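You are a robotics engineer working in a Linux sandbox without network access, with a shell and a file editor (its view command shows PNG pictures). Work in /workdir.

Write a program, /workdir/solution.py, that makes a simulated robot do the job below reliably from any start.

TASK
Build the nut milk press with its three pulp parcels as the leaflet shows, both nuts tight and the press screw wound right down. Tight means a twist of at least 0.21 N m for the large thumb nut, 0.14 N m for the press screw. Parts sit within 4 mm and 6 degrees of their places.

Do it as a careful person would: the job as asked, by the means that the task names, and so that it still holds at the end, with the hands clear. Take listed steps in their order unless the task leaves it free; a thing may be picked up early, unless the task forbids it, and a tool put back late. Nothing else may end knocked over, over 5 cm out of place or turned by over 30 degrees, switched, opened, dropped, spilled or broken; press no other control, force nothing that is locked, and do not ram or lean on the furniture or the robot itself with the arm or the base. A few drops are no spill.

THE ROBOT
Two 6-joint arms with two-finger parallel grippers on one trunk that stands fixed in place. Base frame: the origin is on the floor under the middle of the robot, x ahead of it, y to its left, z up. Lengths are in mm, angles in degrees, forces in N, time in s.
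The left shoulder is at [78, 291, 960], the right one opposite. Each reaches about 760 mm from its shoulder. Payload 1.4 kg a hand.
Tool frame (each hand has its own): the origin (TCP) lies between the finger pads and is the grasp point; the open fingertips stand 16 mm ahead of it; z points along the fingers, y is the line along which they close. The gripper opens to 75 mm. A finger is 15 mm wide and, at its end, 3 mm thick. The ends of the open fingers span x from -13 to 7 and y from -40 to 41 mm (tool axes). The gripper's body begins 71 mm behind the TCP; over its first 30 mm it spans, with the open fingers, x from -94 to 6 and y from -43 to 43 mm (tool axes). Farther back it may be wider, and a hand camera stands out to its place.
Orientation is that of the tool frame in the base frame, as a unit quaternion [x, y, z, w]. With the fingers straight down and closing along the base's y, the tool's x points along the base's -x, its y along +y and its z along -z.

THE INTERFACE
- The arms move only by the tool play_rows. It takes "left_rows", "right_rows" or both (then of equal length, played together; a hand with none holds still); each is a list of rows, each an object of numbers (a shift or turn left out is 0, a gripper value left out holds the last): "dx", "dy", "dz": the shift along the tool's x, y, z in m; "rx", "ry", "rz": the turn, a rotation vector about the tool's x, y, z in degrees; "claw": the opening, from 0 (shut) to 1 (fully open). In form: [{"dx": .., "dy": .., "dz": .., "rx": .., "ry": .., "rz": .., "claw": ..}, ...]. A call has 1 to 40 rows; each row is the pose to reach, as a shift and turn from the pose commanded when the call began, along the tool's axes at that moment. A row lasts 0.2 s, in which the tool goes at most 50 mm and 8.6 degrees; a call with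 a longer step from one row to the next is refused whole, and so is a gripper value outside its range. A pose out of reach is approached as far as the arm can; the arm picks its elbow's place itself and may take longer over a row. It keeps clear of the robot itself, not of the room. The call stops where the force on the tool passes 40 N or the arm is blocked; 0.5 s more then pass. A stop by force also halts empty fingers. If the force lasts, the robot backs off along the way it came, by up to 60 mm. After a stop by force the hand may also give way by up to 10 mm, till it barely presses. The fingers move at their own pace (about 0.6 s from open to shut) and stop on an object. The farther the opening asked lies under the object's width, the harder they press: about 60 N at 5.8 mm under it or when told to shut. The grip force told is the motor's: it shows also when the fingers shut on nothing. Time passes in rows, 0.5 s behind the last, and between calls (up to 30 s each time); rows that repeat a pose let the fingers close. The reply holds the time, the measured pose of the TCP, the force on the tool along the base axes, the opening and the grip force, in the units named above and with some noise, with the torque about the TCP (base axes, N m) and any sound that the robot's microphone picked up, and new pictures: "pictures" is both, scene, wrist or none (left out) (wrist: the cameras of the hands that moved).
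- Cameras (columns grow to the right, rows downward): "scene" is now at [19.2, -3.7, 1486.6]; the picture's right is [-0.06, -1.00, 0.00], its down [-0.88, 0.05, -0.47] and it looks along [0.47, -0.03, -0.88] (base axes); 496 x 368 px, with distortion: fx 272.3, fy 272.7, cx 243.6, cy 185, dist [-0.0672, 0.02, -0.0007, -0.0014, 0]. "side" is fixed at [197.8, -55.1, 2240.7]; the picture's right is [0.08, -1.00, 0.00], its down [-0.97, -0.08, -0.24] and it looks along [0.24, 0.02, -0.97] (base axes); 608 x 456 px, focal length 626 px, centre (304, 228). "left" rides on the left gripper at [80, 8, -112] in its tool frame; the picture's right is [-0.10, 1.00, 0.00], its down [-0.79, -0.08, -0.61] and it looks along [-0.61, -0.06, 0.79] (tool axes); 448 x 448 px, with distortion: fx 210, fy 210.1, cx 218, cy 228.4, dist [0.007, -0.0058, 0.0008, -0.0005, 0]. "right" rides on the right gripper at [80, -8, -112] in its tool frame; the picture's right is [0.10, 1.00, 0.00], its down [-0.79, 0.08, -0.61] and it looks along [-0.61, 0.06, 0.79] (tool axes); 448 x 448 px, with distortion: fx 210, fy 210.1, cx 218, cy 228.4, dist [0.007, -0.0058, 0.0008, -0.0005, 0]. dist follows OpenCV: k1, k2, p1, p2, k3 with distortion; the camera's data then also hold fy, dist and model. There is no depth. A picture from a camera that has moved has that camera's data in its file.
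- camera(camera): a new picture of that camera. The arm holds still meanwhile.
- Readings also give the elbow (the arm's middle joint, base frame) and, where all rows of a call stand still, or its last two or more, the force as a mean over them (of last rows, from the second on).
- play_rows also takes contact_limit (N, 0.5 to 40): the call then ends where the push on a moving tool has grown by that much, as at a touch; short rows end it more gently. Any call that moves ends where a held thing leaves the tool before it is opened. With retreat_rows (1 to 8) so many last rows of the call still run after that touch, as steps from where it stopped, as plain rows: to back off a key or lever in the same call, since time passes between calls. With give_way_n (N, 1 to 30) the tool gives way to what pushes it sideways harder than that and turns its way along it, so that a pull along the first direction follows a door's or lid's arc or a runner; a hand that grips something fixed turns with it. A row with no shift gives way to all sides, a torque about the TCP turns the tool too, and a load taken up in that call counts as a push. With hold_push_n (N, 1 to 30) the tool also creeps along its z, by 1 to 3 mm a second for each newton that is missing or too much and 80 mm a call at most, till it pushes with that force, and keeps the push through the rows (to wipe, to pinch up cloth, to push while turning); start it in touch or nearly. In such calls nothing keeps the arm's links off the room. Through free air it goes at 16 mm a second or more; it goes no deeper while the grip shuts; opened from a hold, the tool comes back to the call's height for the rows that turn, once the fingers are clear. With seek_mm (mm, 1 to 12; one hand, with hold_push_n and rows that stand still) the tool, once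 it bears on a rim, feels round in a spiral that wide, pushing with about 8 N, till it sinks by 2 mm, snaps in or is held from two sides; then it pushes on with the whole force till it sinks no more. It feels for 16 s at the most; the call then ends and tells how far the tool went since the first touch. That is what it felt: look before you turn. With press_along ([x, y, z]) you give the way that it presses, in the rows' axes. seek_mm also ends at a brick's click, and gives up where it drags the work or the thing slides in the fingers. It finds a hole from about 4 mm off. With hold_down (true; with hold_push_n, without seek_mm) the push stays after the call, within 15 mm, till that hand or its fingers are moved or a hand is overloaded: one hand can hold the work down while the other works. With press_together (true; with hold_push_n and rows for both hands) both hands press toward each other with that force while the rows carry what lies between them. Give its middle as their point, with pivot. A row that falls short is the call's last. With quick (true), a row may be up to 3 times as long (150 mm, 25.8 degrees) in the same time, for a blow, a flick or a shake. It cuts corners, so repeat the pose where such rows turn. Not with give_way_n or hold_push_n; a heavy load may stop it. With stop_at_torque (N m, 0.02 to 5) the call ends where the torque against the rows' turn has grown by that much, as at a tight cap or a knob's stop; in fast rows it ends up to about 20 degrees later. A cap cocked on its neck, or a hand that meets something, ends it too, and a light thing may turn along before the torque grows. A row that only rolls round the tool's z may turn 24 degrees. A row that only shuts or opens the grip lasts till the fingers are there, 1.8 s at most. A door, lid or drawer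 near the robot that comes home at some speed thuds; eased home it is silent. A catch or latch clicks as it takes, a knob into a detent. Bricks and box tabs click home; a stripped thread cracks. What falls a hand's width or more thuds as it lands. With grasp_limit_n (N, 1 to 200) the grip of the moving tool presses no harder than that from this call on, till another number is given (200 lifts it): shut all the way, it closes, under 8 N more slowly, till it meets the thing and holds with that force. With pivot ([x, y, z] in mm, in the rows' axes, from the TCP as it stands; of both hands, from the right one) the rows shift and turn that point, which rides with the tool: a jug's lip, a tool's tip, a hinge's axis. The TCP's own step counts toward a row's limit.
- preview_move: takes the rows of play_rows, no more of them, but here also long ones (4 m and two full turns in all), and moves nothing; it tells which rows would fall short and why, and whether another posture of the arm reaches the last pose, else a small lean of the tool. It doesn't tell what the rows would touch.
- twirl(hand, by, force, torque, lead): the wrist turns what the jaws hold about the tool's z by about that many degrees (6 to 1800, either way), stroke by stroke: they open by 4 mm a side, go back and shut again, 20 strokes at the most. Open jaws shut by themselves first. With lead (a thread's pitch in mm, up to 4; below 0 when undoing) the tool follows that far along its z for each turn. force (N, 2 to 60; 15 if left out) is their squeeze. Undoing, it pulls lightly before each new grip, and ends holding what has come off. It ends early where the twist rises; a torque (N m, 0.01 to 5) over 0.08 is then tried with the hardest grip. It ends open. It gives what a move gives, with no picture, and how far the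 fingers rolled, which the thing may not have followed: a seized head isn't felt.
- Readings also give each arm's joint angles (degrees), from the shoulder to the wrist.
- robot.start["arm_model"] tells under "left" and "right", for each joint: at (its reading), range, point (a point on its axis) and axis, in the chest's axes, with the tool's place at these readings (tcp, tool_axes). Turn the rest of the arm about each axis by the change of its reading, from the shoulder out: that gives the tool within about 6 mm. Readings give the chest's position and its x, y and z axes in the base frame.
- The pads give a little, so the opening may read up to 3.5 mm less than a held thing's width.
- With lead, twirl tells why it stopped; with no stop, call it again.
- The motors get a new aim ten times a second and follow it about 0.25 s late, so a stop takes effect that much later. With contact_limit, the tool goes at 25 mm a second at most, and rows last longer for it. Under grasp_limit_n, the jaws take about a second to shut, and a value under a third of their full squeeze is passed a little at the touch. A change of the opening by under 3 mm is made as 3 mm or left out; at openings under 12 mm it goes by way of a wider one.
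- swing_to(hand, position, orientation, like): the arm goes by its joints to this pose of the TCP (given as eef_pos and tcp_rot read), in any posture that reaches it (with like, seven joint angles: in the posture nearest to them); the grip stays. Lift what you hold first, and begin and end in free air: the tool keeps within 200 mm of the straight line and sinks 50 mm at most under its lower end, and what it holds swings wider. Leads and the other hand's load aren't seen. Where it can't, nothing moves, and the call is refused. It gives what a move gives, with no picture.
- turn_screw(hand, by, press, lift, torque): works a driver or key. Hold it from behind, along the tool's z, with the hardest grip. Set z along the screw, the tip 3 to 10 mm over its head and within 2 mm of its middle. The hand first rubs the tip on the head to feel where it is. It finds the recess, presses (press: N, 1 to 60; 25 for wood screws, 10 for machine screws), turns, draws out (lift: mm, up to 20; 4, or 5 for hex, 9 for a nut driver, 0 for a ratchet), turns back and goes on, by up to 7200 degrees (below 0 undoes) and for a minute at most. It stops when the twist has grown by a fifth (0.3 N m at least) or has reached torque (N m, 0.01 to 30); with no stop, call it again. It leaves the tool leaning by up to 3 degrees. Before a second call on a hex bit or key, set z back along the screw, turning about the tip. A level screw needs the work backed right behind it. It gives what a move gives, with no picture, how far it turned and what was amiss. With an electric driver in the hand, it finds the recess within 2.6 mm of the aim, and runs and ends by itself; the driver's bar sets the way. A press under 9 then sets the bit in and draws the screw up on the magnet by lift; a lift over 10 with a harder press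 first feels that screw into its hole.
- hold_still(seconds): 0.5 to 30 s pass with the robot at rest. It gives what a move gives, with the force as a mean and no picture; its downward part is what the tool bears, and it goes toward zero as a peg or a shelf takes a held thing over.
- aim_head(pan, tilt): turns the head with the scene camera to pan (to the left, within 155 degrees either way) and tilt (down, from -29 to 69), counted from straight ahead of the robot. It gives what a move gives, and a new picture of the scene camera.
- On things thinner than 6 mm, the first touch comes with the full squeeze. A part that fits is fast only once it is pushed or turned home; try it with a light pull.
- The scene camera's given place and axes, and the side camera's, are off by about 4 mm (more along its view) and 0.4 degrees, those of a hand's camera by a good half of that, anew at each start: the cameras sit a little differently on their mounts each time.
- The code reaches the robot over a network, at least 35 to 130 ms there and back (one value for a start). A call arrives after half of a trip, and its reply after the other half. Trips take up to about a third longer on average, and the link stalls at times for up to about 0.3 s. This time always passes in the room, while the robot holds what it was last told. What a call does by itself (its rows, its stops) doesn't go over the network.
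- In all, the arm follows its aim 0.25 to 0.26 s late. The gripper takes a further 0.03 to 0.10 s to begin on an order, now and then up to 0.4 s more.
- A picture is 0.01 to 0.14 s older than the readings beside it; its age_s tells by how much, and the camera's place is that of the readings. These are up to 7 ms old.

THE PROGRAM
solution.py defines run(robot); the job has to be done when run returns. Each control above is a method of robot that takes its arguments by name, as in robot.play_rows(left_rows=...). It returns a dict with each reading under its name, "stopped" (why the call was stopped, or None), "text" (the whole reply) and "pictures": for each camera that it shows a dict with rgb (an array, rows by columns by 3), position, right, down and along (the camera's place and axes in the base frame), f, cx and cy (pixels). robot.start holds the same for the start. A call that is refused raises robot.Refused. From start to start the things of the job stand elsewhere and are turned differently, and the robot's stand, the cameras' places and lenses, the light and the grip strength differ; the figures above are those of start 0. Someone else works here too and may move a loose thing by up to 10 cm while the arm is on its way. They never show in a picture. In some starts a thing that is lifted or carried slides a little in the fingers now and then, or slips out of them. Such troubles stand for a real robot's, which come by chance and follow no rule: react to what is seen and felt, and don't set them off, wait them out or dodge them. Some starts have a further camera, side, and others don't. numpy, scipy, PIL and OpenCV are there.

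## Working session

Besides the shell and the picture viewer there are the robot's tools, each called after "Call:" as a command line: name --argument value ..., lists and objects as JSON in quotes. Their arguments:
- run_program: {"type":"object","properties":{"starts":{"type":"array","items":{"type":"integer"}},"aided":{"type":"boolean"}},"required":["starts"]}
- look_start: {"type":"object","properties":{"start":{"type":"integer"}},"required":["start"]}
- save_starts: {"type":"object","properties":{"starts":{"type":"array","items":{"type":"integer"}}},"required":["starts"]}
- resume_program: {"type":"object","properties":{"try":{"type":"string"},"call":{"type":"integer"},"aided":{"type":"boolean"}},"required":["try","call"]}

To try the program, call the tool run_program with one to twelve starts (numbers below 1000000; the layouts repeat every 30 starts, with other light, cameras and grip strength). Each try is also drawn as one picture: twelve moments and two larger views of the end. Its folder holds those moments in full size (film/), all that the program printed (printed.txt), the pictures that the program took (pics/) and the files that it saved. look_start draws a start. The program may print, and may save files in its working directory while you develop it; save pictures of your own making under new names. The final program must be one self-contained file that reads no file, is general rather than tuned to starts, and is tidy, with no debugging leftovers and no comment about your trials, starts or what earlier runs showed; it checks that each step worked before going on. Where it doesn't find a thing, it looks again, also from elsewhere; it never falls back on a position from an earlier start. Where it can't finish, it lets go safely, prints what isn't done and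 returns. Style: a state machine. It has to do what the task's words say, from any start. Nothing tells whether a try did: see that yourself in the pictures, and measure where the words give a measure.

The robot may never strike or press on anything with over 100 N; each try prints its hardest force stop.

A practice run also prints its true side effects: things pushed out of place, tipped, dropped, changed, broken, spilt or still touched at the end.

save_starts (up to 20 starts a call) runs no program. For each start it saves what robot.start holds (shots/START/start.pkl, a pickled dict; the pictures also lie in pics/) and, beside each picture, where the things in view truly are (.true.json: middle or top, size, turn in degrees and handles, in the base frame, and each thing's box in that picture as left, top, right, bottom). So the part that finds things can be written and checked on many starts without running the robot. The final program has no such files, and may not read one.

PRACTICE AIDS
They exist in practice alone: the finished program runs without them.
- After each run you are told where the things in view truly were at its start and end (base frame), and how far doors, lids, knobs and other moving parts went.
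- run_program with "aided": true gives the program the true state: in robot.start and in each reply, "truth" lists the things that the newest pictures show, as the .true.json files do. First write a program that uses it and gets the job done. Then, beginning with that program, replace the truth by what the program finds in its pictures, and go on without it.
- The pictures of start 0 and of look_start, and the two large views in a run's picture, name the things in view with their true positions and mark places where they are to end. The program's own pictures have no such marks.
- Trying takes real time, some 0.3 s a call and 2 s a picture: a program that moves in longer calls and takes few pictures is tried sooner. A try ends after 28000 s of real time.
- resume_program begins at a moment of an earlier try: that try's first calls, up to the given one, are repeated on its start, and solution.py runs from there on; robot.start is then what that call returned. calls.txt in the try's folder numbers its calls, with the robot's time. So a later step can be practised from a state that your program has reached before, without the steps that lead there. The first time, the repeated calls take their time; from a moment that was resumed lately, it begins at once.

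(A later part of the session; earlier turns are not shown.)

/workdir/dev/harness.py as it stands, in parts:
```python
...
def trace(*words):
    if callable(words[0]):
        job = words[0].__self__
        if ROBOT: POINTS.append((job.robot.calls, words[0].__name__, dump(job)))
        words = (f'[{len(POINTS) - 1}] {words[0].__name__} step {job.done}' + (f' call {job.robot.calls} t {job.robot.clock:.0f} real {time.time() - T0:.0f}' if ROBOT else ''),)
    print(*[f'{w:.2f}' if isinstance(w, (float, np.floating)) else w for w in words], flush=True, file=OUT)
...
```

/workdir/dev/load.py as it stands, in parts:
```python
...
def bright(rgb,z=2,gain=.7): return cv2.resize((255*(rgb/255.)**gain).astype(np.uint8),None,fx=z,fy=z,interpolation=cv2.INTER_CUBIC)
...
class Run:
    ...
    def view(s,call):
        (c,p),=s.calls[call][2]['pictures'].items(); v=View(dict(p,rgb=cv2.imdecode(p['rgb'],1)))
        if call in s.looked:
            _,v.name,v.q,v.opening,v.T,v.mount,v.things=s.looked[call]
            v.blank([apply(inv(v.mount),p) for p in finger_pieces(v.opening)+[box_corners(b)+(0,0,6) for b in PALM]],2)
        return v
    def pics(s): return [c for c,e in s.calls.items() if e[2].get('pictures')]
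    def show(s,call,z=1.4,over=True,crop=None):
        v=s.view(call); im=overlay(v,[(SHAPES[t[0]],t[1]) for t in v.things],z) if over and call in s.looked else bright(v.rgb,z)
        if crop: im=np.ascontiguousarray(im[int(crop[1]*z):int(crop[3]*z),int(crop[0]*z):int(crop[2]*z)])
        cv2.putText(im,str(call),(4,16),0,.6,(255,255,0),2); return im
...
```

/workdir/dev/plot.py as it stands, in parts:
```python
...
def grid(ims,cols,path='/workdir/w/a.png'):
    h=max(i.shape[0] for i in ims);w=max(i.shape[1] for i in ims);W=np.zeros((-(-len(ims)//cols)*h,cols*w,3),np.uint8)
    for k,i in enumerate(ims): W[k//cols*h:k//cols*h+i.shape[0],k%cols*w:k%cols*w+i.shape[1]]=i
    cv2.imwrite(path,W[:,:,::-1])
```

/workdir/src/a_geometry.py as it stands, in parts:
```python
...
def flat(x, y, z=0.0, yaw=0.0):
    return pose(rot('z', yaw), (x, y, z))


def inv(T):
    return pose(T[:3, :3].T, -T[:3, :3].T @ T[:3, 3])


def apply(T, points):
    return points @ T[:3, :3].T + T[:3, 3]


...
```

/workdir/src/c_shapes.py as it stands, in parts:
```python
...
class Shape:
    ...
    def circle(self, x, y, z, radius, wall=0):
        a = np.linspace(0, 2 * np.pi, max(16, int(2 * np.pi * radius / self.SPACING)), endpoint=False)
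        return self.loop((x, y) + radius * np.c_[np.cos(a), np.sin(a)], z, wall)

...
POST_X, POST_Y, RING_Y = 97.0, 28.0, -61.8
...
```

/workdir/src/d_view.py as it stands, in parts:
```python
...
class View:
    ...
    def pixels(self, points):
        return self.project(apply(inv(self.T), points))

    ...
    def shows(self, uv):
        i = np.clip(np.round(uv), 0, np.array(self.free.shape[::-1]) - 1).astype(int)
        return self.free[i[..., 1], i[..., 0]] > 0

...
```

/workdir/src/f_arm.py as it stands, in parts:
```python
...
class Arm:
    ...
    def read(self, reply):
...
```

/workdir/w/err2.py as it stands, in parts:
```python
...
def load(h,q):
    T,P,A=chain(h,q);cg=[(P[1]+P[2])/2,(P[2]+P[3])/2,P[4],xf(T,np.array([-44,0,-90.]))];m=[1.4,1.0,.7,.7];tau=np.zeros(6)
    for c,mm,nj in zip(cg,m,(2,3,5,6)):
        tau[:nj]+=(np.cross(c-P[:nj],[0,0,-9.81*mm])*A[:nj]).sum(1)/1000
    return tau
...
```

```bash
cd /workdir && cat src/e_world.py src/d_view.py
```

```text
# ------------------------------------------------------------------ what is known of the scene

LYING = np.array([1.0, 1.0, 0.02, 0.01, 0.01, 1.0])        # how a thing on the table may be off, per mm or degree


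class Thing:
    """A part. T is its pose in the room, or in the tool's frame while an arm holds it."""

    def __init__(self, kind, T, slots):
        self.kind, self.shape, self.T, self.slots = kind, SHAPES[kind], T, slots
        self.arm = None
        self.lost = False              # it is not where it was last seen
        self.fitted = False            # it has its place on the press
        self.quality = None            # how well its edges matched in the newest picture; None if not in view

    @property
    def place(self):
        return self.arm.pose @ self.T if self.arm else self.T


class World:
    """One Kalman filter over the poses of all things and the errors of the arms, fed with edges in pictures."""
    POINTS_PER_THING = 40

    def __init__(self):
        self.things, self.table = [], None
        self.near_edge, self.wall, self.leaflet = None, 720.0, []
        self.cov = np.zeros((0, 0))

    def allot(self, sigmas):
        n = len(self.cov)
        self.cov = np.pad(self.cov, (0, len(sigmas)))
        slots = slice(n, n + len(sigmas))
        self.forget(slots, sigmas)
        return slots

    def forget(self, slots, sigmas):
        self.cov[slots] = self.cov[:, slots] = 0
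        self.cov[slots, slots] = np.diag(np.square(sigmas))

    def add(self, kind, T, doubt):
        thing = Thing(kind, T, self.allot(np.ones(6)))
        self.things.append(thing)
        self.put(thing, T, LYING * doubt)
        return thing

    def put(self, thing, T, sigmas, arm=None):
        thing.T, thing.arm, thing.lost = T, arm, False
        self.forget(thing.slots, np.multiply(sigmas, [1, 1, 1, 1, 1, 1 if thing.shape.period else 1e-3]))

    def doubt(self, things, sigmas, frame=None):
        """Allows for a shift and turn that these things have made together, in this frame or in that of the first."""
        spread = np.zeros((len(self.cov), 6))
        for thing in things:
            link = inv(thing.T) @ (things[0].T if frame is None else frame)
            for k in range(6):
                spread[thing.slots, k] = untwist(link @ twist(np.eye(6)[k] * 0.01) @ inv(link)) * 100 * sigmas[k]
        self.cov += spread @ spread.T

    def of_kind(self, kind):
        return [thing for thing in self.things if thing.kind == kind]

    @property
    def known(self):
        return [thing for thing in self.things if not thing.lost]

    def missing(self, kind):
        return LOOKS[kind].count - sum(thing.kind == kind for thing in self.known)

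    @property
    def base(self):
        return self.of_kind('base')[0]

    @property
    def press(self):
        return [self.base] + [thing for thing in self.things if thing.fitted]

    def search(self, view, head=False):
        """Looks in a picture for the things that are lost or not yet found."""
        if not any(map(self.missing, LOOKS)):
            return
        chart = Chart(view, self.table)
        if not chart.usable:
            return
        if self.table is None:
            self.table, self.leaflet = chart.table()
            top = Chart.GRID[self.table.ravel()]
            self.near_edge, self.wall = top[:, 0].min(), top[:, 1].max() + 4
        for oblong in (True, False):
            blockers, found = [(thing.shape, thing.place) for thing in self.known], []
            taken = [piece for shape, T in blockers for piece in shape.pieces(T)]
            for kind, look in LOOKS.items():
                for score, T in chart.candidates(kind, self.table, taken) if self.missing(kind) and bool(look.width) == oblong else ():
                    yaws = {'base': (0, 90, 180, 270), 'pan': (0, 180), 'screw': (0, 15, 30, 45)}.get(kind, (0,)) if score > 0.35 else ()
                    found += [(score * quality ** 2, kind, U) for quality, U in
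                              (settle(view, kind, T @ flat(0, 0, 0, yaw), blockers) for yaw in yaws)]
            for merit, kind, T in sorted(found, key=lambda each: -each[0]):
                if merit > (0.3 if kind == 'collar' else 0.25) and self.missing(kind) and self.vacant(kind, T):
                    self.found(kind, T, 9 if head else 5)

    def found(self, kind, T, slack):
        """Enters a find. One that is within slack of where a lost thing was only confirms that."""
        lost = [thing for thing in self.of_kind(kind) if thing.lost]
        thing = min(lost, key=lambda thing: gap(thing.T, T)[0]) if lost else self.add(kind, T, 1)
        turn = wrap(yaw_of(T) - yaw_of(thing.T), thing.shape.period) if thing.shape.period else 0
        if not lost or gap(thing.T, T)[0] > slack or abs(turn) > slack * 0.7:
            self.move(thing, flat(*T[:2, 3], TABLE, yaw_of(thing.T) + turn), slack * 0.45)
        thing.lost = False

    def move(self, thing, T, doubt):
        """Sets a thing anew on the table; the base takes the fitted parts along."""
        group, motion = self.press if thing.kind == 'base' else [thing], T @ inv(thing.T)
        for each in group:
            self.put(each, motion @ each.T, LYING * 0.4)
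        self.doubt(group, LYING * [doubt, doubt, 1, 1, 1, doubt / 2 * bool(thing.shape.period)])

    def vacant(self, kind, T):
        outline = SHAPES[kind].footprint(T)
        return all(cv2.intersectConvexConvex(outline, thing.shape.footprint(thing.T))[0] < 0.15 * cv2.contourArea(outline)
                   for thing in self.known if not (thing.arm or thing.fitted) and {kind, thing.kind} != {'screw', 'holder'})

    def correct(self, change, arm):
        for thing in self.things:
            thing.T = thing.T @ twist(change[thing.slots])
        for each in arm.both:
            each.errors += change[each.slots]

    def edges(self, view, arm, things):
        places = {thing: view.T @ inv(arm.mount) @ thing.T if thing.arm is arm else thing.place for thing in self.known}
        blockers = [(thing.shape, T) for thing, T in places.items()]
        found = {}
        for thing in things:
            edges = Edges(view, thing.shape, places[thing], blockers)
            if len(edges) >= np.clip(thing.shape.size[0] / 6 * min(1, edges.scale), 8, 30) and thing.shape.size[0] * edges.scale > 9:
                found[thing] = edges
        return found

    def observe(self, view, arm, q):
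        """Fits all things in a picture that the arm's camera took at the joint angles q."""
        for thing in self.things:
            thing.quality = None
            if not thing.arm:
                self.cov[thing.slots, thing.slots] += np.diag(np.square(LYING * [0.1, 0.1, 1, 1, 1, 0.04]))
        arm.age_errors(q)
        camera = np.zeros((6, len(self.cov)))
        camera[:, arm.slots] = arm.camera_derivatives(q)
        things = [thing for thing in self.known if thing.arm in (None, arm)]
        total = np.zeros(len(self.cov))

        def step(change):
            self.correct(change, arm)
            total[:] += change
            view.T = arm.true_pose(q) @ arm.mount

        def rows(thing, edges):
            uv, by_camera, by_thing = edges.linearise(inv(arm.mount if thing.arm else view.T) @ thing.T)
            moves = (by_camera * (not thing.arm)) @ camera
            moves[:, thing.slots] = by_thing
            return uv, moves

        step(total * 0)
        seen = self.edges(view, arm, things)
        standing = [(edges, thing.T) for thing, edges in seen.items() if not thing.arm]
        if standing:
            spread = camera @ self.cov @ camera.T
            turn = locate(view, standing, spread + np.diag([1, 1, 1, 0.02, 0.02, 0.02]))
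            if turn @ np.linalg.solve(spread, turn) > 25:
                arm.doubt()
            step(self.cov @ camera.T @ np.linalg.solve(camera @ self.cov @ camera.T, turn))
        for spread in (2.2, None, 2, 1.4, 1.1, 0.9, 0.8, 0.8):
            if spread in (2.2, None, 1.4):
                seen = self.edges(view, arm, things)
            if spread is None:
                for thing, edges in seen.items():
                    uv, moves = rows(thing, edges)
                    own, shift = self.cov[thing.slots, thing.slots], np.zeros(len(total))
                    if thing.arm or not thing.fitted:
                        shift[thing.slots] = best_shift(view, uv, edges.normals, moves[:, thing.slots], own * 0.6)
                        step(shift)
                continue
            info, pull = np.zeros_like(self.cov), np.zeros(len(total))
            for thing, edges in seen.items():
                uv, moves = rows(thing, edges)
                offsets, trust = edges.match(uv, spread)
                thing.quality = trust.mean()
                noise = (0.55 / edges.scale) ** 2 + (0.3 * edges.scale) ** 2 + (0.4 * spread) ** 2
                share = min(1, self.POINTS_PER_THING * np.sqrt(thing.shape.size[0] / 100) / len(edges))
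                weights = trust * share * np.clip((thing.quality - 0.45) / 0.17, 0, 1) / noise
                used = np.r_[arm.slots, thing.slots]
                info[np.ix_(used, used)] += moves[:, used].T @ (moves[:, used] * weights[:, None])
                pull += moves.T @ (weights * offsets)
            after = np.linalg.solve(np.eye(len(total)) + self.cov @ info, self.cov)
            step(after @ (pull + info @ total) - total)
        self.cov = (after + after.T) / 2


# ------------------------------------------------------------------ pictures

class View:
    """A picture, its lens and the pose of the camera that took it."""

    def __init__(self, picture):
        self.rgb = picture['rgb']
        self.focal = np.array([picture['f'], picture.get('fy', picture['f'])])
        self.centre = np.array([picture['cx'], picture['cy']])
        self.lens = np.array(picture.get('dist', np.zeros(5)), float)
        u, _, v = np.linalg.svd(np.array([picture['right'], picture['down'], picture['along']]).T)
        self.T = pose(u @ v, picture['position'])
        self.smooth = cv2.GaussianBlur(self.rgb.astype(np.float32), (0, 0), 0.7)
        self.free = np.pad(np.ones(np.subtract(self.rgb.shape[:2], 4), np.uint8), 2)

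    def project(self, points):
        """Pixels of points given in the camera's frame."""
        z = np.maximum(points[:, 2], 1.0)
        x, y = points[:, 0] / z, points[:, 1] / z
        r = np.minimum(x * x + y * y, 3)
        k1, k2, p1, p2, _ = self.lens
        k = 1 + r * (k1 + r * k2)
        return np.c_[x * k + 2 * p1 * x * y + p2 * (r + 2 * x * x),
                     y * k + p1 * (r + 2 * y * y) + 2 * p2 * x * y] * self.focal + self.centre

    def pixels(self, points):
        return self.project(apply(inv(self.T), points))

    def blank(self, pieces, margin):
        """Marks the convex pieces, given in the camera's frame, as hiding the scene."""
        mask = np.zeros_like(self.free)
        for corners in pieces:
            if (corners[:, 2] > 0).any():
                uv = np.clip(self.project(corners), -4000, 4000)
                cv2.fillConvexPoly(mask, cv2.convexHull(np.round(uv).astype(np.int32)), 1)
        self.free[cv2.dilate(mask, np.ones((2 * margin + 1,) * 2)) > 0] = 0

    def shows(self, uv):
        i = np.clip(np.round(uv), 0, np.array(self.free.shape[::-1]) - 1).astype(int)
        return self.free[i[..., 1], i[..., 0]] > 0

    def colours(self, uv):
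        uv = uv.astype(np.float32)
        return cv2.remap(self.smooth, uv[..., 0], uv[..., 1], cv2.INTER_LINEAR, borderMode=cv2.BORDER_REPLICATE)

    def edges_across(self, uv, normals, reach, masked=True):
        """Offsets and strengths (0 to 1) of the edges met along each normal, in steps of half a pixel."""
        steps = np.arange(-reach - 1, reach + 1.01, 0.5)
        line = uv[:, None] + steps[None, :, None] * normals[:, None]
        along = (normals[:, ::-1] * (-1, 1))[:, None]
        profile = sum(self.colours(line + k * along) for k in (-1, 0, 1)) / 3
        slope = np.linalg.norm(profile[:, 2:] - profile[:, :-2], axis=2)
        before, here, after = slope[:, :-2], slope[:, 1:-1], slope[:, 2:]
        peak = (here > before) & (here >= after)
        if masked:
            peak &= self.shows(line[:, 2:-2])
        offsets = steps[2:-2] + 0.25 * np.clip((before - after) / np.minimum(before + after - 2 * here, -1e-6), -1, 1)
        faint = 0.36 * (profile[:, 2:-2].mean(2) + 10)
        return offsets, peak * here ** 2 / (here ** 2 + faint)


class Edges:
    """The edge points of one shape that a view should show."""

    def __init__(self, view, shape, T, blockers=(), masked=True):
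        self.view, self.masked = view, masked
        local = inv(view.T) @ T
        points, tangents, walls = shape.edges(inv(local)[:3, 3])
        seen = apply(local, points)
        uv = view.project(seen)
        step = view.project(apply(local, points + 0.5 * tangents)) - uv
        length = np.linalg.norm(step, axis=1)
        scale = view.focal[0] / np.maximum(seen[:, 2], 1)
        self.scale = np.median(scale)
        keep = (seen[:, 2] > 25) & (length > 0.12 * scale) & (view.shows(uv) | (not masked))
        rise = view.project(seen + np.outer(walls, local[:3, 2])) - uv
        keep &= (walls == 0) | (np.abs(rise[:, 0] * step[:, 1] - rise[:, 1] * step[:, 0]) > 4.5 * length)
        keep &= np.arange(len(points)) % max(1, min(int(1.3 / self.scale), len(points) // 60)) == 0
        index = np.nonzero(keep)[0]
        for other, U in blockers:
            if len(index):
                index = index[~other.hides(apply(inv(U), view.T[:3, 3]), apply(inv(U) @ T, points[index]))]
        self.index, self.points = index, points[index]
        self.normals = (step[index] / length[index, None])[:, ::-1] * (-1, 1)

    def __len__(self):
        return len(self.index)

    def linearise(self, local):
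        """Pixels at this pose in the camera's frame, and how twists of the camera and of the shape move them."""
        seen = apply(local, self.points)
        n, z = self.normals * self.view.focal, seen[:, 2]
        pull = np.c_[n, -(n * seen[:, :2]).sum(1) / z] / z[:, None]
        own = pull @ local[:3, :3]
        return (self.view.project(seen), -np.c_[pull, np.radians(np.cross(seen, pull))],
                np.c_[own, np.radians(np.cross(self.points, own))])

    def match(self, uv, spread):
        """For each point, the offset to the picture's edge and the trust in it."""
        offsets, strength = self.view.edges_across(uv, self.normals, int(2.5 * spread) + 1, self.masked)
        weight = strength * np.exp(-0.5 * (offsets / spread) ** 2)
        total = weight.sum(1)
        return (weight * offsets).sum(1) / (total + 1e-9), total / (total + 0.15)


def best_shift(view, uv, normals, moves, covariance):
    """Grid search over the three directions that are least known, for the twist that lays points on edges."""
    values, vectors = np.linalg.eigh(covariance)
    root = vectors * np.sqrt(np.maximum(values, 0))
    _, sizes, turn = np.linalg.svd(moves @ root, full_matrices=False)
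    sizes = sizes[:3] / np.sqrt(len(uv))
    if sizes[0] < 0.7:
        return np.zeros(len(covariance))
    step = max(0.8, (np.prod(np.maximum(5 * sizes, 1)) / 6000) ** (1 / 3))
    grid = np.array(np.meshgrid(*[np.arange(-int(2.6 * s / step), int(2.6 * s / step) + 1) * step / max(s, 1e-6)
                                  for s in sizes])).reshape(3, -1).T
    twists = grid @ (root @ turn[:3].T).T
    some = slice(None, None, len(uv) // 400 + 1)
    shifts = twists @ moves[some].T
    reach = int(min(np.abs(shifts).max(), 70)) + 3
    _, strength = view.edges_across(uv[some], normals[some], reach)
    width = 2 * max(step, 1.0)
    nearness = cv2.dilate(strength.astype(np.float32), np.ones((1, 2 * int(width / 2) + 1)))
    nearness = cv2.GaussianBlur(nearness, (2 * int(2 * width) + 1, 1), width * 0.6)
    columns = np.clip(np.round(2 * (shifts + reach)), 0, nearness.shape[1] - 1).astype(int)
    score = nearness[np.arange(len(nearness)), columns].mean(1)
    return twists[np.argmax(score - 0.006 * (grid ** 2).sum(1))]


def locate(view, standing, covariance):
    """The twist of the camera that lays the edges of standing things, given with their poses, on those in the picture."""
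    def lines(turn):
        parts = [edges.linearise(inv(view.T @ twist(turn)) @ T) for edges, T in standing]
        return [part[0] for part in parts], np.vstack([part[1] for part in parts])

    found, normals = [], np.vstack([edges.normals for edges, _ in standing])
    for widening in (1, 4, 12, 30):
        uv, moves = lines(np.zeros(6))
        turn = best_shift(view, np.vstack(uv), normals, moves, covariance * widening)
        for spread in (4, 3, 2, 1.5, 1.2):
            uv, moves = lines(turn)
            offsets, trust = np.hstack([edges.match(each, spread) for (edges, _), each in zip(standing, uv)])
            weighted = moves.T * trust / spread ** 2
            turn = np.linalg.solve(np.linalg.inv(covariance * widening) + weighted @ moves, weighted @ (offsets + moves @ turn))
        found.append((trust.mean() - 0.002 * widening, turn))
        if trust.mean() > 0.76:
            break
    return max(found, key=lambda each: each[0])[1]
```

```bash
cd /workdir && cat dev/harness.py dev/mk.py dev/load.py
```

```text
# ---- development harness
import sys, pickle, time, traceback, io, zlib, base64
np.set_printoptions(precision=1, suppress=True, linewidth=220)
class Logged:
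    def __init__(s, robot, calls=0):
        s._r = robot; s.log = [('start', {}, robot.start)]; s.start = robot.start; s.Refused = robot.Refused; s.calls = calls; s.clock = 0
    def __getattr__(s, name):
        f = getattr(s._r, name)
        def call(**kw):
            s.calls += 1
            rep = f(**kw); s.clock = rep.get('clock', s.clock)
            s.log.append((name, kw, dict(rep, pictures={c: dict(p, rgb=cv2.imencode('.png', p['rgb'])[1]) for c, p in (rep.get('pictures') or {}).items()}), s.calls)); return rep
        return call
class Saver(pickle.Pickler):
    def persistent_id(s, o):
        if isinstance(o, Logged) or (isinstance(o, type) and o.__name__ == "R"): return ('robot',)
        if isinstance(o, Shape): return ('shape', [k for k, v in SHAPES.items() if v is o][0])
        if isinstance(o, Grasp): return [('grasp', k, g.hold.x, g.hold.y, g.T.round(1).tolist()) for k, v in GRASPS.items() for g in v if g is o][0]
        if isinstance(o, type) and globals().get(o.__name__) is o: return ('class', o.__name__)
class Loader(pickle.Unpickler):
    def persistent_load(s, p):
        if p[0] == 'robot': return s.robot
        if p[0] == 'shape': return SHAPES[p[1]]
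        if p[0] == 'class': return globals()[p[1]]
        return min(GRASPS[p[1]], key=lambda g: np.abs((g.T - p[4]) * [30, 30, 30, 1]).sum())
def dump(job):
    f = io.BytesIO(); replies = [a.reply for a in job.arms]
    for a in job.arms: a.reply = {k: v for k, v in a.reply.items() if k != 'pictures'}
    Saver(f).dump(job); return zlib.compress(f.getvalue())
def undump(data, robot):
    l = Loader(io.BytesIO(zlib.decompress(data))); l.robot = robot; return l.load()
POINTS, LOOKED, ROBOT, OUT = [], [], None, sys.stdout
def note(*words):
    print(f'<{ROBOT.calls}>' if ROBOT else '', *words, flush=True)
    if OUT is not sys.stdout: print(*words, file=OUT)
def trace(*words):
    if callable(words[0]):
        job = words[0].__self__
        if ROBOT: POINTS.append((job.robot.calls, words[0].__name__, dump(job)))
        words = (f'[{len(POINTS) - 1}] {words[0].__name__} step {job.done}' + (f' call {job.robot.calls} t {job.robot.clock:.0f} real {time.time() - T0:.0f}' if ROBOT else ''),)
    print(*[f'{w:.2f}' if isinstance(w, (float, np.floating)) else w for w in words], flush=True, file=OUT)
T0 = time.time()
_take_in = Arm.take_in
def take_in(arm, view):
    _take_in(arm, view)
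    if ROBOT: LOOKED.append((view.call, arm.name, view.q, view.opening, view.T, arm.mount, [(t.kind, t.place, t.quality, bool(t.arm), t.fitted) for t in arm.world.known]))
    return view
Arm.take_in = take_in
_view, _send, SENT = Arm.view, Arm.send, {}
def view_(arm):
    view = _view(arm); view.call = ROBOT.calls; return view
def send_(arm, aims, *a, **k):
    try: _send(arm, aims, *a, **k)
    finally: SENT[ROBOT.calls] = (arm.name, np.array(aims), arm.q, arm.pose, arm.held and arm.held.place, sys._getframe(1).f_code.co_name + '<' + sys._getframe(2).f_code.co_name)
Arm.view, Arm.send = view_, send_
RESUME = None
def main(job, state): job.run(state)
def run(robot):
    global ROBOT, T0, OUT
    OUT = open('trace.txt', 'w')
    T0 = time.time(); R = ROBOT = Logged(robot, RESUME[0] if RESUME else 0)
    try:
        if RESUME:
            job = undump(base64.b64decode(RESUME[2]), R); state = getattr(job, RESUME[1])
            for step, new in zip(job.steps, leaflet()): step.__dict__.update({k: v for k, v in new.__dict__.items() if k != 'thing'})
        else: job = Job(R); state = job.wake
        main(job, state)
    except Exception: traceback.print_exc(limit=-2)
    print('END', job.done); OUT.close()
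    pickle.dump(dict(log=R.log, points=POINTS, looked=LOOKED, sent=SENT), open('log.pkl', 'wb'))
"""python dev/mk.py [RUN POINT] [extra.py]"""
import sys,glob,pickle,base64,py_compile
args=sys.argv[1:]; extra=[a for a in args if a.endswith('.py')]; args=[a for a in args if a not in extra]
s=''.join(open(f).read() for f in sorted(glob.glob('/workdir/src/*.py'))+['/workdir/dev/harness.py']+extra)
if args:
    d=glob.glob(f'/workdir/runs/{args[0]}*')[0]; calls,state,data=pickle.load(open(d+'/log.pkl','rb'))['points'][int(args[1])]
    s+=f'\nRESUME = {(calls,args[2] if len(args)>2 else state,base64.b64encode(data).decode())!r}\n'; print('resume',d.split('/')[-1],'call',calls,state)
open('/workdir/solution.py','w').write(s); py_compile.compile('/workdir/solution.py',doraise=True)
import sys,glob,json,pickle,time;sys.path.insert(0,'/workdir/dev')
for f in sorted(glob.glob('/workdir/src/*.py'))+['/workdir/dev/harness.py']: exec(compile(open(f).read(),f,'exec'))
from plot import *
np.set_printoptions(precision=2,suppress=True,linewidth=200)
KIND={'press base':'base','catch cup':'cup','brass sieve':'sieve','drip pan':'pan','short drain rack':'short rack','pulp parcel':'parcel','long press rack':'rack','pressing board':'board','red thrust block':'block','green cross bar':'bar','steel collar':'collar','large thumb nut':'nut'}
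def truth(s):
    th={}
    for f in glob.glob(f'/workdir/shots/{s%30}/pics/*.true.json'):
        for t in json.load(open(f))['things']: th[(t['name'],tuple(t['centre']))]=t
    return [(KIND[t['name']],flat(*t['centre'][:2],TABLE,t['yaw'])@flat(0,18*(t['name']=='drip pan'))) for t in th.values()]
def bright(rgb,z=2,gain=.7): return cv2.resize((255*(rgb/255.)**gain).astype(np.uint8),None,fx=z,fy=z,interpolation=cv2.INTER_CUBIC)
def overlay(view,items,z=2,gain=.7):
    im=bright(view.rgb,z,gain)
    e=cv2.resize(view.free,None,fx=z,fy=z,interpolation=0);im[(cv2.dilate(e,np.ones((2,2)))>e)]=(0,0,255)
    for sh,T in items:
        ed=Edges(view,sh,T,items)
        for p in view.pixels(apply(T,ed.points)): cv2.circle(im,tuple(np.round(((p+.5)*z-.5)*16).astype(int)),int(6*z),(0,255,255),-1,cv2.LINE_AA,4)
    return im
class Run:
    def __init__(s,name):
        s.dir=glob.glob(f'/workdir/runs/{name}*')[0]; d=pickle.load(open(s.dir+'/log.pkl','rb')); s.log=d['log']; s.points=d['points']; s.sent=d.get('sent'); s.looked={l[0]:l for l in d['looked']}; s.calls={e[3]:e for e in s.log[1:]}
    def job(s,i):
        class R: Refused=KeyError
        return undump(s.points[i][2],R)
    def view(s,call):
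        (c,p),=s.calls[call][2]['pictures'].items(); v=View(dict(p,rgb=cv2.imdecode(p['rgb'],1)))
        if call in s.looked:
            _,v.name,v.q,v.opening,v.T,v.mount,v.things=s.looked[call]
            v.blank([apply(inv(v.mount),p) for p in finger_pieces(v.opening)+[box_corners(b)+(0,0,6) for b in PALM]],2)
        return v
    def pics(s): return [c for c,e in s.calls.items() if e[2].get('pictures')]
    def show(s,call,z=1.4,over=True,crop=None):
        v=s.view(call); im=overlay(v,[(SHAPES[t[0]],t[1]) for t in v.things],z) if over and call in s.looked else bright(v.rgb,z)
        if crop: im=np.ascontiguousarray(im[int(crop[1]*z):int(crop[3]*z),int(crop[0]*z):int(crop[2]*z)])
        cv2.putText(im,str(call),(4,16),0,.6,(255,255,0),2); return im
    def rows(s,a,b,arm='left'):
        for c in range(a,b+1):
            if c in s.calls and arm+'_eef_pos' in s.calls[c][2]:
                name,kw,rep,_=s.calls[c]; print(c,name,len(kw.get(arm+'_rows',[])),rep[arm+'_eef_pos'],[j for i,j in enumerate(rep[arm+'_joint angles']) if i!=2],rep[arm+'_force'],rep[arm+'_wrist_torque'],rep[arm+'_opening'],rep[arm+'_gripper_force'],rep['stopped'] or '')
def replay(r,upto=30):
    """The survey of a logged run, done anew."""
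    class R: start=r.log[0][2]; Refused=KeyError
    J=Job(R); views={'left':[],'right':[]}
    for name,kw,rep,c in r.log[1:upto+1]:
        if name=='aim_head': J.world.search(r.view(c),head=True)
        elif name=='camera':
            arm=getattr(J,kw['camera']); v=r.view(c); v.free[2:-2,2:-2]=1; v.q,v.opening=arm.q,arm.opening; views[arm.name].append(v)
        else:
            for arm in J.arms: arm.read(rep)
    for arm in (J.right,J.left):
        arm.find_mount(views[arm.name])
        for v in views[arm.name]: J.world.search(arm.take_in(v))
    return J
```

```bash
cd /workdir && ls start0 start0/pics w | head -60; ls runs/017_start46; grep -n "" runs/017_start46/trace.txt | tail -75 | cut -c1-170
```

```text
start0:
pics

start0/pics:
000_left.json
000_left.png
000_right.json
000_right.png
000_scene.json
000_scene.png
000_side.json
000_side.png

w:
a.png
b.png
ba.py
ba2.py
ba_2.pkl
ba_39.pkl
ba_46.pkl
c_shapes_dim.py
cache.py
cal.pkl
clr.py
dbg.py
e.py
err.py
err2.py
err3.py
fail_2.pkl
fail_39.pkl
fail_45.pkl
fail_48.pkl
geo.py
hand.py
kin.py
lib0.py
m0.png
m1.png
m2.png
mont.py
o0
o1
shapes0.py
sim1.txt
sim2.png
sim2.txt
sim33.png
sim45.png
sim46.png
t.py
t1.py
t2.py
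t3.py
t4.py
tab.py
vis0.py
world_2.pkl
world_33.pkl
calls.txt
film
film.png
log.pkl
pics
printed.txt
solution.py
trace.txt
320:   hover 0.80 0.81 [-0.2  0.3  8.1 -0.2 -0.1  0. ]
321:     align [0.3]
322:   lowered [-0.2 -0.4  5.4 -0.7 -0.   0. ] lip 7 proud 6.38
323:   hover 0.82 0.81 [-0.4 -2.9  9.  -0.9 -0.1 -0. ]
324:     align [3.8 0.7 0.9 0.9 0.3]
325:   hover 0.82 0.81 [ 0.   1.2  9.   0.  -0.2 -0. ]
326:     align [0.3]
327:   lowered [-0.1 -0.3  5.3 -0.7 -0.1 -0. ] lip 7 proud 6.39
328:   hover 0.82 0.82 [-0.5 -5.1  7.8 -1.3 -0.1  0.1]
329:     align [5.4 0.9 1.4 0.9 0.2]
330:   hover 0.81 0.81 [-0.   0.3  7.6 -0.1 -0.2  0. ]
331:     align [0.1]
332:   lowered [ 0.2 -0.3  5.6 -0.4 -0.3 -0. ] lip 7 proud 6.28
333:   hover 0.81 0.81 [-0.3 -4.8  7.3 -1.6 -0.   0.2]
334:     align [5.  1.5 0.9 0.7 0.5]
335:   hover 0.82 0.81 [-0.3 -0.7  7.2 -0.6  0.  -0. ]
336:     align [0.8 0.8 0.7 1.1 0.7 1.3 1.3 0.4]
337:   lowered [-0.1 -0.2  5.3 -0.7 -0.1  0.1] lip 7 proud 6.37
338:Trouble: the pan does not go in
339:[30] recover step 2 call 760 t 1073 real 1289
340:   shift pan left 66.34 tilt 0 0 -62 [356.  387.1] -70.72 [452. 168.] -135.00
341:   put [ 2.9  0.6  4.3  0.4 -0.8 -0. ]
342:[31] search step 2 call 778 t 1107 real 1333
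343:   missing []
344:[32] fetch step 2 call 793 t 1145 real 1379
345:   fetch pan best 0.10 plan 1.10
346:   take tilt 0 0 -62 [447.7 165.5] -134.56
347:   confirm pan 0.80 True (np.float64(0.0), np.float64(2.4148365394514667e-06))
348:     trim [ 4.4 10.4  2.2] 2.23
349:     trim [5.5 5.5 5.3 5. ] 4.92
350:   at grasp [ 1.1  1.  -4.7  0.   0.1 -0.1]
351:   closed 21.50 56.40
352:   lifted 0.80 [ 0.5  1.5  0.9  2.5 -0.4 -0.7] z 31.51
353:[33] fit step 2 call 809 t 1169 real 1398
354:   hover 0.82 0.82 [-1.5 -1.8 11.8 -0.3  0.2 -0.1]
355:     align [4.5 0.9 1.9 0.6 0.5]
356:   hover 0.82 0.81 [ 0.5  1.9 11.8  0.6 -0.4 -0. ]
357:     align [0.5]
358:   lowered [ 0.3 -0.8  5.3 -0.9 -0.3  0. ] lip 7 proud 6.69
359:   hover 0.82 0.81 [-0.1 -3.7  7.8 -1.1 -0.   0.2]
360:     align [4.3 0.6]
361:   hover 0.83 0.82 [-0.2  0.2  7.9 -0.1  0.  -0.1]
362:     align [0.5]
363:   lowered [ 0.1 -0.3  5.3 -0.5 -0.  -0.1] lip 7 proud 6.02
364:   hover 0.83 0.82 [-0.5 -3.   9.1 -0.8  0.  -0. ]
365:     align [4.1 1.1 0.2]
366:   hover 0.84 0.81 [ 0.2  1.1  9.1  0.1 -0.2 -0. ]
367:     align [0.2]
368:   lowered [ 0.5 -0.5  5.2 -0.8 -0.2 -0. ] lip 7 proud 6.42
369:   hover 0.82 0.81 [-0.1 -3.3 10.9 -0.8 -0.1 -0. ]
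370:     align [5.1 0.7 0.2]
371:   hover 0.84 0.81 [-0.3  1.6 11.1  0.3 -0.1 -0. ]
372:     align [0.6]
373:   lowered [-0.5 -0.3  5.1 -0.8 -0.  -0. ] lip 7 proud 6.29
374:   hover 0.82 0.81 [-0.6 -3.2  8.7 -1.1 -0.   0. ]
375:     align [4.  0.5]
376:   hover 0.83 0.82 [ 0.1  0.4  8.7 -0.2 -0.3  0.1]
377:     align [0.5]
378:   lowered [ 0.4 -0.4  5.1 -1.  -0.3  0.1] lip 7 proud 6.54
379:   hover 0.82 0.81 [-0.5 -2.4  7.8 -1.1 -0.   0.1]
380:     align [2.9 1.  0.2]
381:   hover 0.82 0.82 [-0.1  0.3  7.8 -0.5 -0.2  0.1]
382:     align [0.2]
383:   lowered [ 0.2 -0.6  5.2 -1.  -0.2  0.1] lip 7 proud 6.74
384:   hover 0.83 0.82 [-0.4 -2.8  8.3 -1.  -0.1  0.1]
385:     align [3.5 0.8 0.9 1.4 0.8 1.  0.9 0.9]
386:   hover 0.82 0.81 [ 0.   0.6  8.2 -0.3 -0.3 -0.1]
387:     align [0.2]
388:   lowered [ 0.  -0.9  5.1 -1.1 -0.3 -0.1] lip 7 proud 6.70
389:   hover 0.82 0.81 [-1.1 -4.   9.7 -1.1 -0.  -0. ]
390:     align [5.4 1.5 0.8 1.  0.7 0.7 0.4]
391:   hover 0.83 0.81 [ 0.4  0.8  9.7  0.  -0.5  0. ]
392:     align [0.6 0.4]
393:   lowered [-0.  -0.7  5.4 -0.8 -0.3  0.1] lip 7 proud 6.62
394:Trouble: the pan does not go in
```

```bash
cd /workdir && cat > w/t.py <<'E'
exec(open('/workdir/dev/load.py').read())
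r=Run('017_start46'); p=[c for c in r.pics() if c>800]; print(p[:12])
r2=Run('017_start63')
print([l for l in open(r2.dir+'/trace.txt') if l.startswith('[') and ('fit' in l or 'fetch' in l)])
grid([r.show(p[2],2,False),r.show(p[4],2,True)],2)
E
python w/t.py; grep -n -B1 -A22 "fit step 2" runs/017_start63/trace.txt | cut -c1-150
```

```text
[809, 812, 815, 821, 825, 828, 832, 836, 840, 844, 848, 851]
['[17] fetch step 0 call 253 t 422 real 407\n', '[18] fit step 0 call 267 t 448 real 432\n', '[22] fetch step 0 call 369 t 590 real 618\n', '[23] fit step 0 call 383 t 617 real 643\n', '[24] fetch step 1 call 403 t 641 real 681\n', '[25] fit step 1 call 414 t 660 real 699\n', '[26] fetch step 2 call 437 t 688 real 743\n', '[27] fetch step 2 call 461 t 725 real 780\n', '[28] fit step 2 call 480 t 756 real 807\n', '[29] fetch step 3 call 516 t 797 real 863\n', '[30] fetch step 3 call 539 t 833 real 904\n', '[31] fit step 3 call 551 t 857 real 929\n', '[32] fetch step 4 call 571 t 880 real 962\n', '[33] fetch step 4 call 594 t 916 real 1003\n', '[34] fit step 4 call 606 t 941 real 1026\n', '[35] fetch step 5 call 626 t 965 real 1060\n', '[36] fit step 5 call 641 t 986 real 1080\n', '[37] fetch step 6 call 672 t 1021 real 1129\n', '[38] fetch step 6 call 694 t 1056 real 1167\n', '[39] fit step 6 call 706 t 1079 real 1190\n', '[40] fetch step 7 call 728 t 1108 real 1231\n', '[41] fit step 7 call 746 t 1131 real 1253\n', '[42] fetch step 8 call 782 t 1172 real 1310\n', '[43] fetch step 8 call 804 t 1205 real 1344\n', '[44] fit step 8 call 817 t 1231 real 1364\n', '[45] fetch step 9 call 837 t 1256 real 1398\n', '[46] fit step 9 call 849 t 1273 real 1413\n', '[47] fetch step 10 call 876 t 1303 real 1452\n', '[50] fetch step 10 call 882 t 1312 real 1460\n', '[53] fetch step 10 call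 887 t 1319 real 1465\n', '[56] fetch step 10 call 892 t 1325 real 1472\n']
249-   lifted 0.77 [-0.5  1.1  2.4  1.1 -0.  -0.3] z 29.04
250:[28] fit step 2 call 480 t 756 real 807
251-   hover 0.83 0.81 [-1.4 -1.6 13.1 -0.3  0.1  0.4]
252-     align [4.9 1.3 1.9 0.4]
253-   hover 0.83 0.81 [-0.2  2.6 13.5  0.8 -0.1  0.1]
254-     align [0.3]
255-   lowered [-0.1 -0.9  4.8 -0.6 -0.2  0.3] lip 7 proud 5.66
256-   hover 0.84 0.81 [-0.  -3.1  8.  -0.9 -0.1  0.1]
257-     align [3.7 0.2]
258-   hover 0.83 0.81 [-0.1  0.3  8.2 -0.  -0.1 -0.1]
259-     align [0.4]
260-   lowered [-0.1 -0.5  5.  -0.4 -0.1  0. ] lip 7 proud 5.52
261-   hover 0.84 0.81 [-0.  -2.5  9.2 -1.1 -0.1 -0.1]
262-     align [3.5 0.3]
263-   hover 0.84 0.82 [-0.2  0.3  9.3 -0.4 -0.  -0.1]
264-     align [0.8 0.5]
265-   lowered [ 0.1 -0.3  3.1 -1.  -0.1 -0.2] lip 7 proud 4.60
266-   down [-0.   1.8 -2.9 -0.1 -0.1 -0.1]
267-   seen 0.84 [ 0.2  0.9 -0.2  0.5 -0.4 -0.1]
268-   left 0.85 [ 0.2 -0.  -0.7 -0.6 -0.7 -0.1]
269-[29] fetch step 3 call 516 t 797 real 863
270-   fetch short rack best 13.78 plan None
271-   shift short rack right 52.98 tilt 15 0 0 [ 429.6 -376.1] 8.77 [466.  42.] 45.00
272-   confirm short rack 0.78 False (np.float64(0.0), np.float64(2.4148365394514667e-06))
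```

View /workdir/w/a.png

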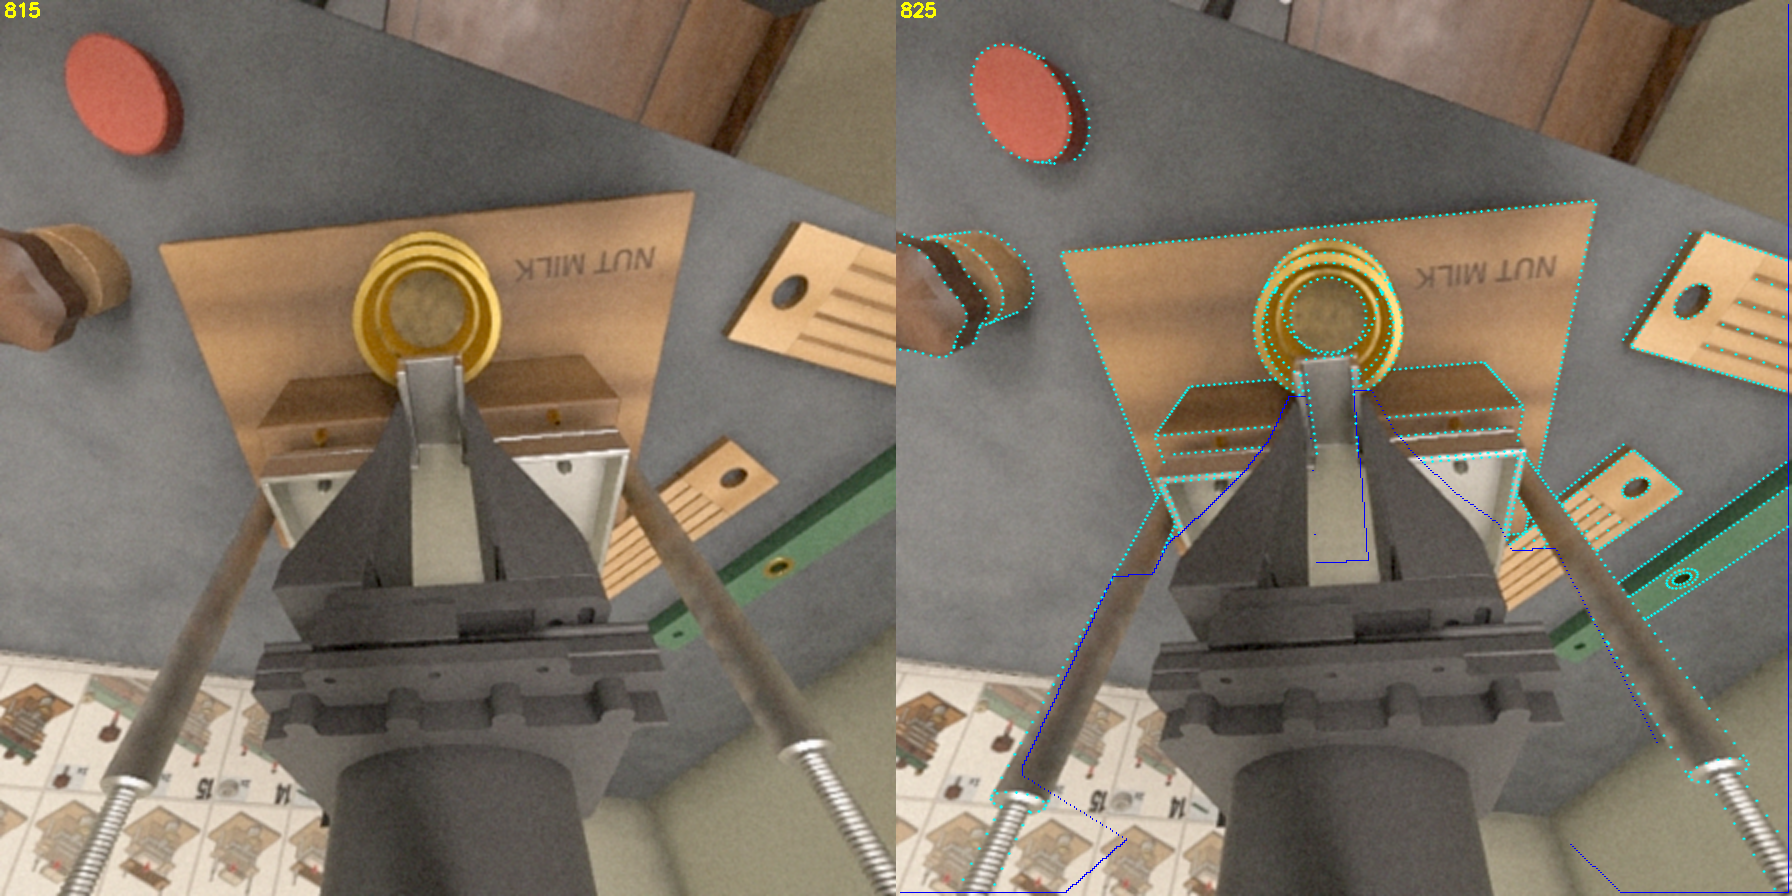

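```bash
cd /workdir && cat >> dev/load.py <<'E'
def ortho(view,T,z,xr,yr,k=4):
    xs,ys=np.arange(xr[0],xr[1],1/k),np.arange(yr[1],yr[0],-1/k); X,Y=np.meshgrid(xs,ys)
    uv=view.pixels(apply(T,np.c_[X.ravel(),Y.ravel(),np.full(X.size,z)])).reshape(*X.shape,2).astype(np.float32)
    im=cv2.remap(bright(view.rgb,1),uv[...,0],uv[...,1],cv2.INTER_CUBIC)
    for x in np.arange(np.ceil(xr[0]/10)*10,xr[1],10):
        for y in np.arange(np.ceil(yr[0]/10)*10,yr[1],10): cv2.circle(im,(int((x-xr[0])*k),int((yr[1]-y)*k)),2 if x==0 or y==0 else 1,(0,255,255),-1)
    return im
E
cat > w/t.py <<'E'
exec(open('/workdir/dev/load.py').read())
c=[]
for n in ('017_start46','017_start63','017_start40'):
    r=Run(n)
    for call,l in r.looked.items():
        th=[t for t in l[6] if t[0]=='base']
        if th and (th[0][2] or 0)>.75 and not any(t[0]=='pan' and (t[3] or t[4]) for t in l[6]):
            B=th[0][1]@flat(0,POST_Y,68); v=r.view(call); P=apply(B,np.array([[x,y,0] for x in (-75,0,75) for y in (-52,52)]))
            uv=v.pixels(P); e=apply(inv(B),v.T[:3,3])
            c.append((np.linalg.norm(e)+100*(~v.shows(uv)).sum(),n,call,e,B,v))
c.sort(key=lambda e:e[0])
for e in c[:10]: print(e[:4])
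grid([ortho(e[5],e[4],0,(-90,90),(-65,65),4.5) for e in (c[0],c[2],c[4],c[7])],2)
E
python w/t.py
```

```text
(np.float64(205.45410187110824), '017_start40', 166, array([167.61, 110.77,  42.99]))
(np.float64(212.3180032246985), '017_start40', 162, array([182.5 ,  99.44,  43.4 ]))
(np.float64(218.20873534212927), '017_start40', 158, array([197.35,  83.1 ,  41.99]))
(np.float64(223.14487778658238), '017_start40', 154, array([209.83,  63.38,  41.8 ]))
(np.float64(229.53868664682923), '017_start40', 150, array([223.58,  26.78,  44.52]))
(np.float64(232.10180944917613), '017_start40', 142, array([226.58, -28.14,  41.71]))
(np.float64(234.47691269412275), '017_start40', 146, array([230.58,   3.69,  42.43]))
(np.float64(237.71721606220012), '017_start46', 121, array([-150.38, -184.06,    4.22]))
(np.float64(266.9834553361171), '017_start40', 438, array([  7.53,  22.97, 165.22]))
(np.float64(283.813069484429), '017_start40', 134, array([269.94, -71.36,  50.87]))
```

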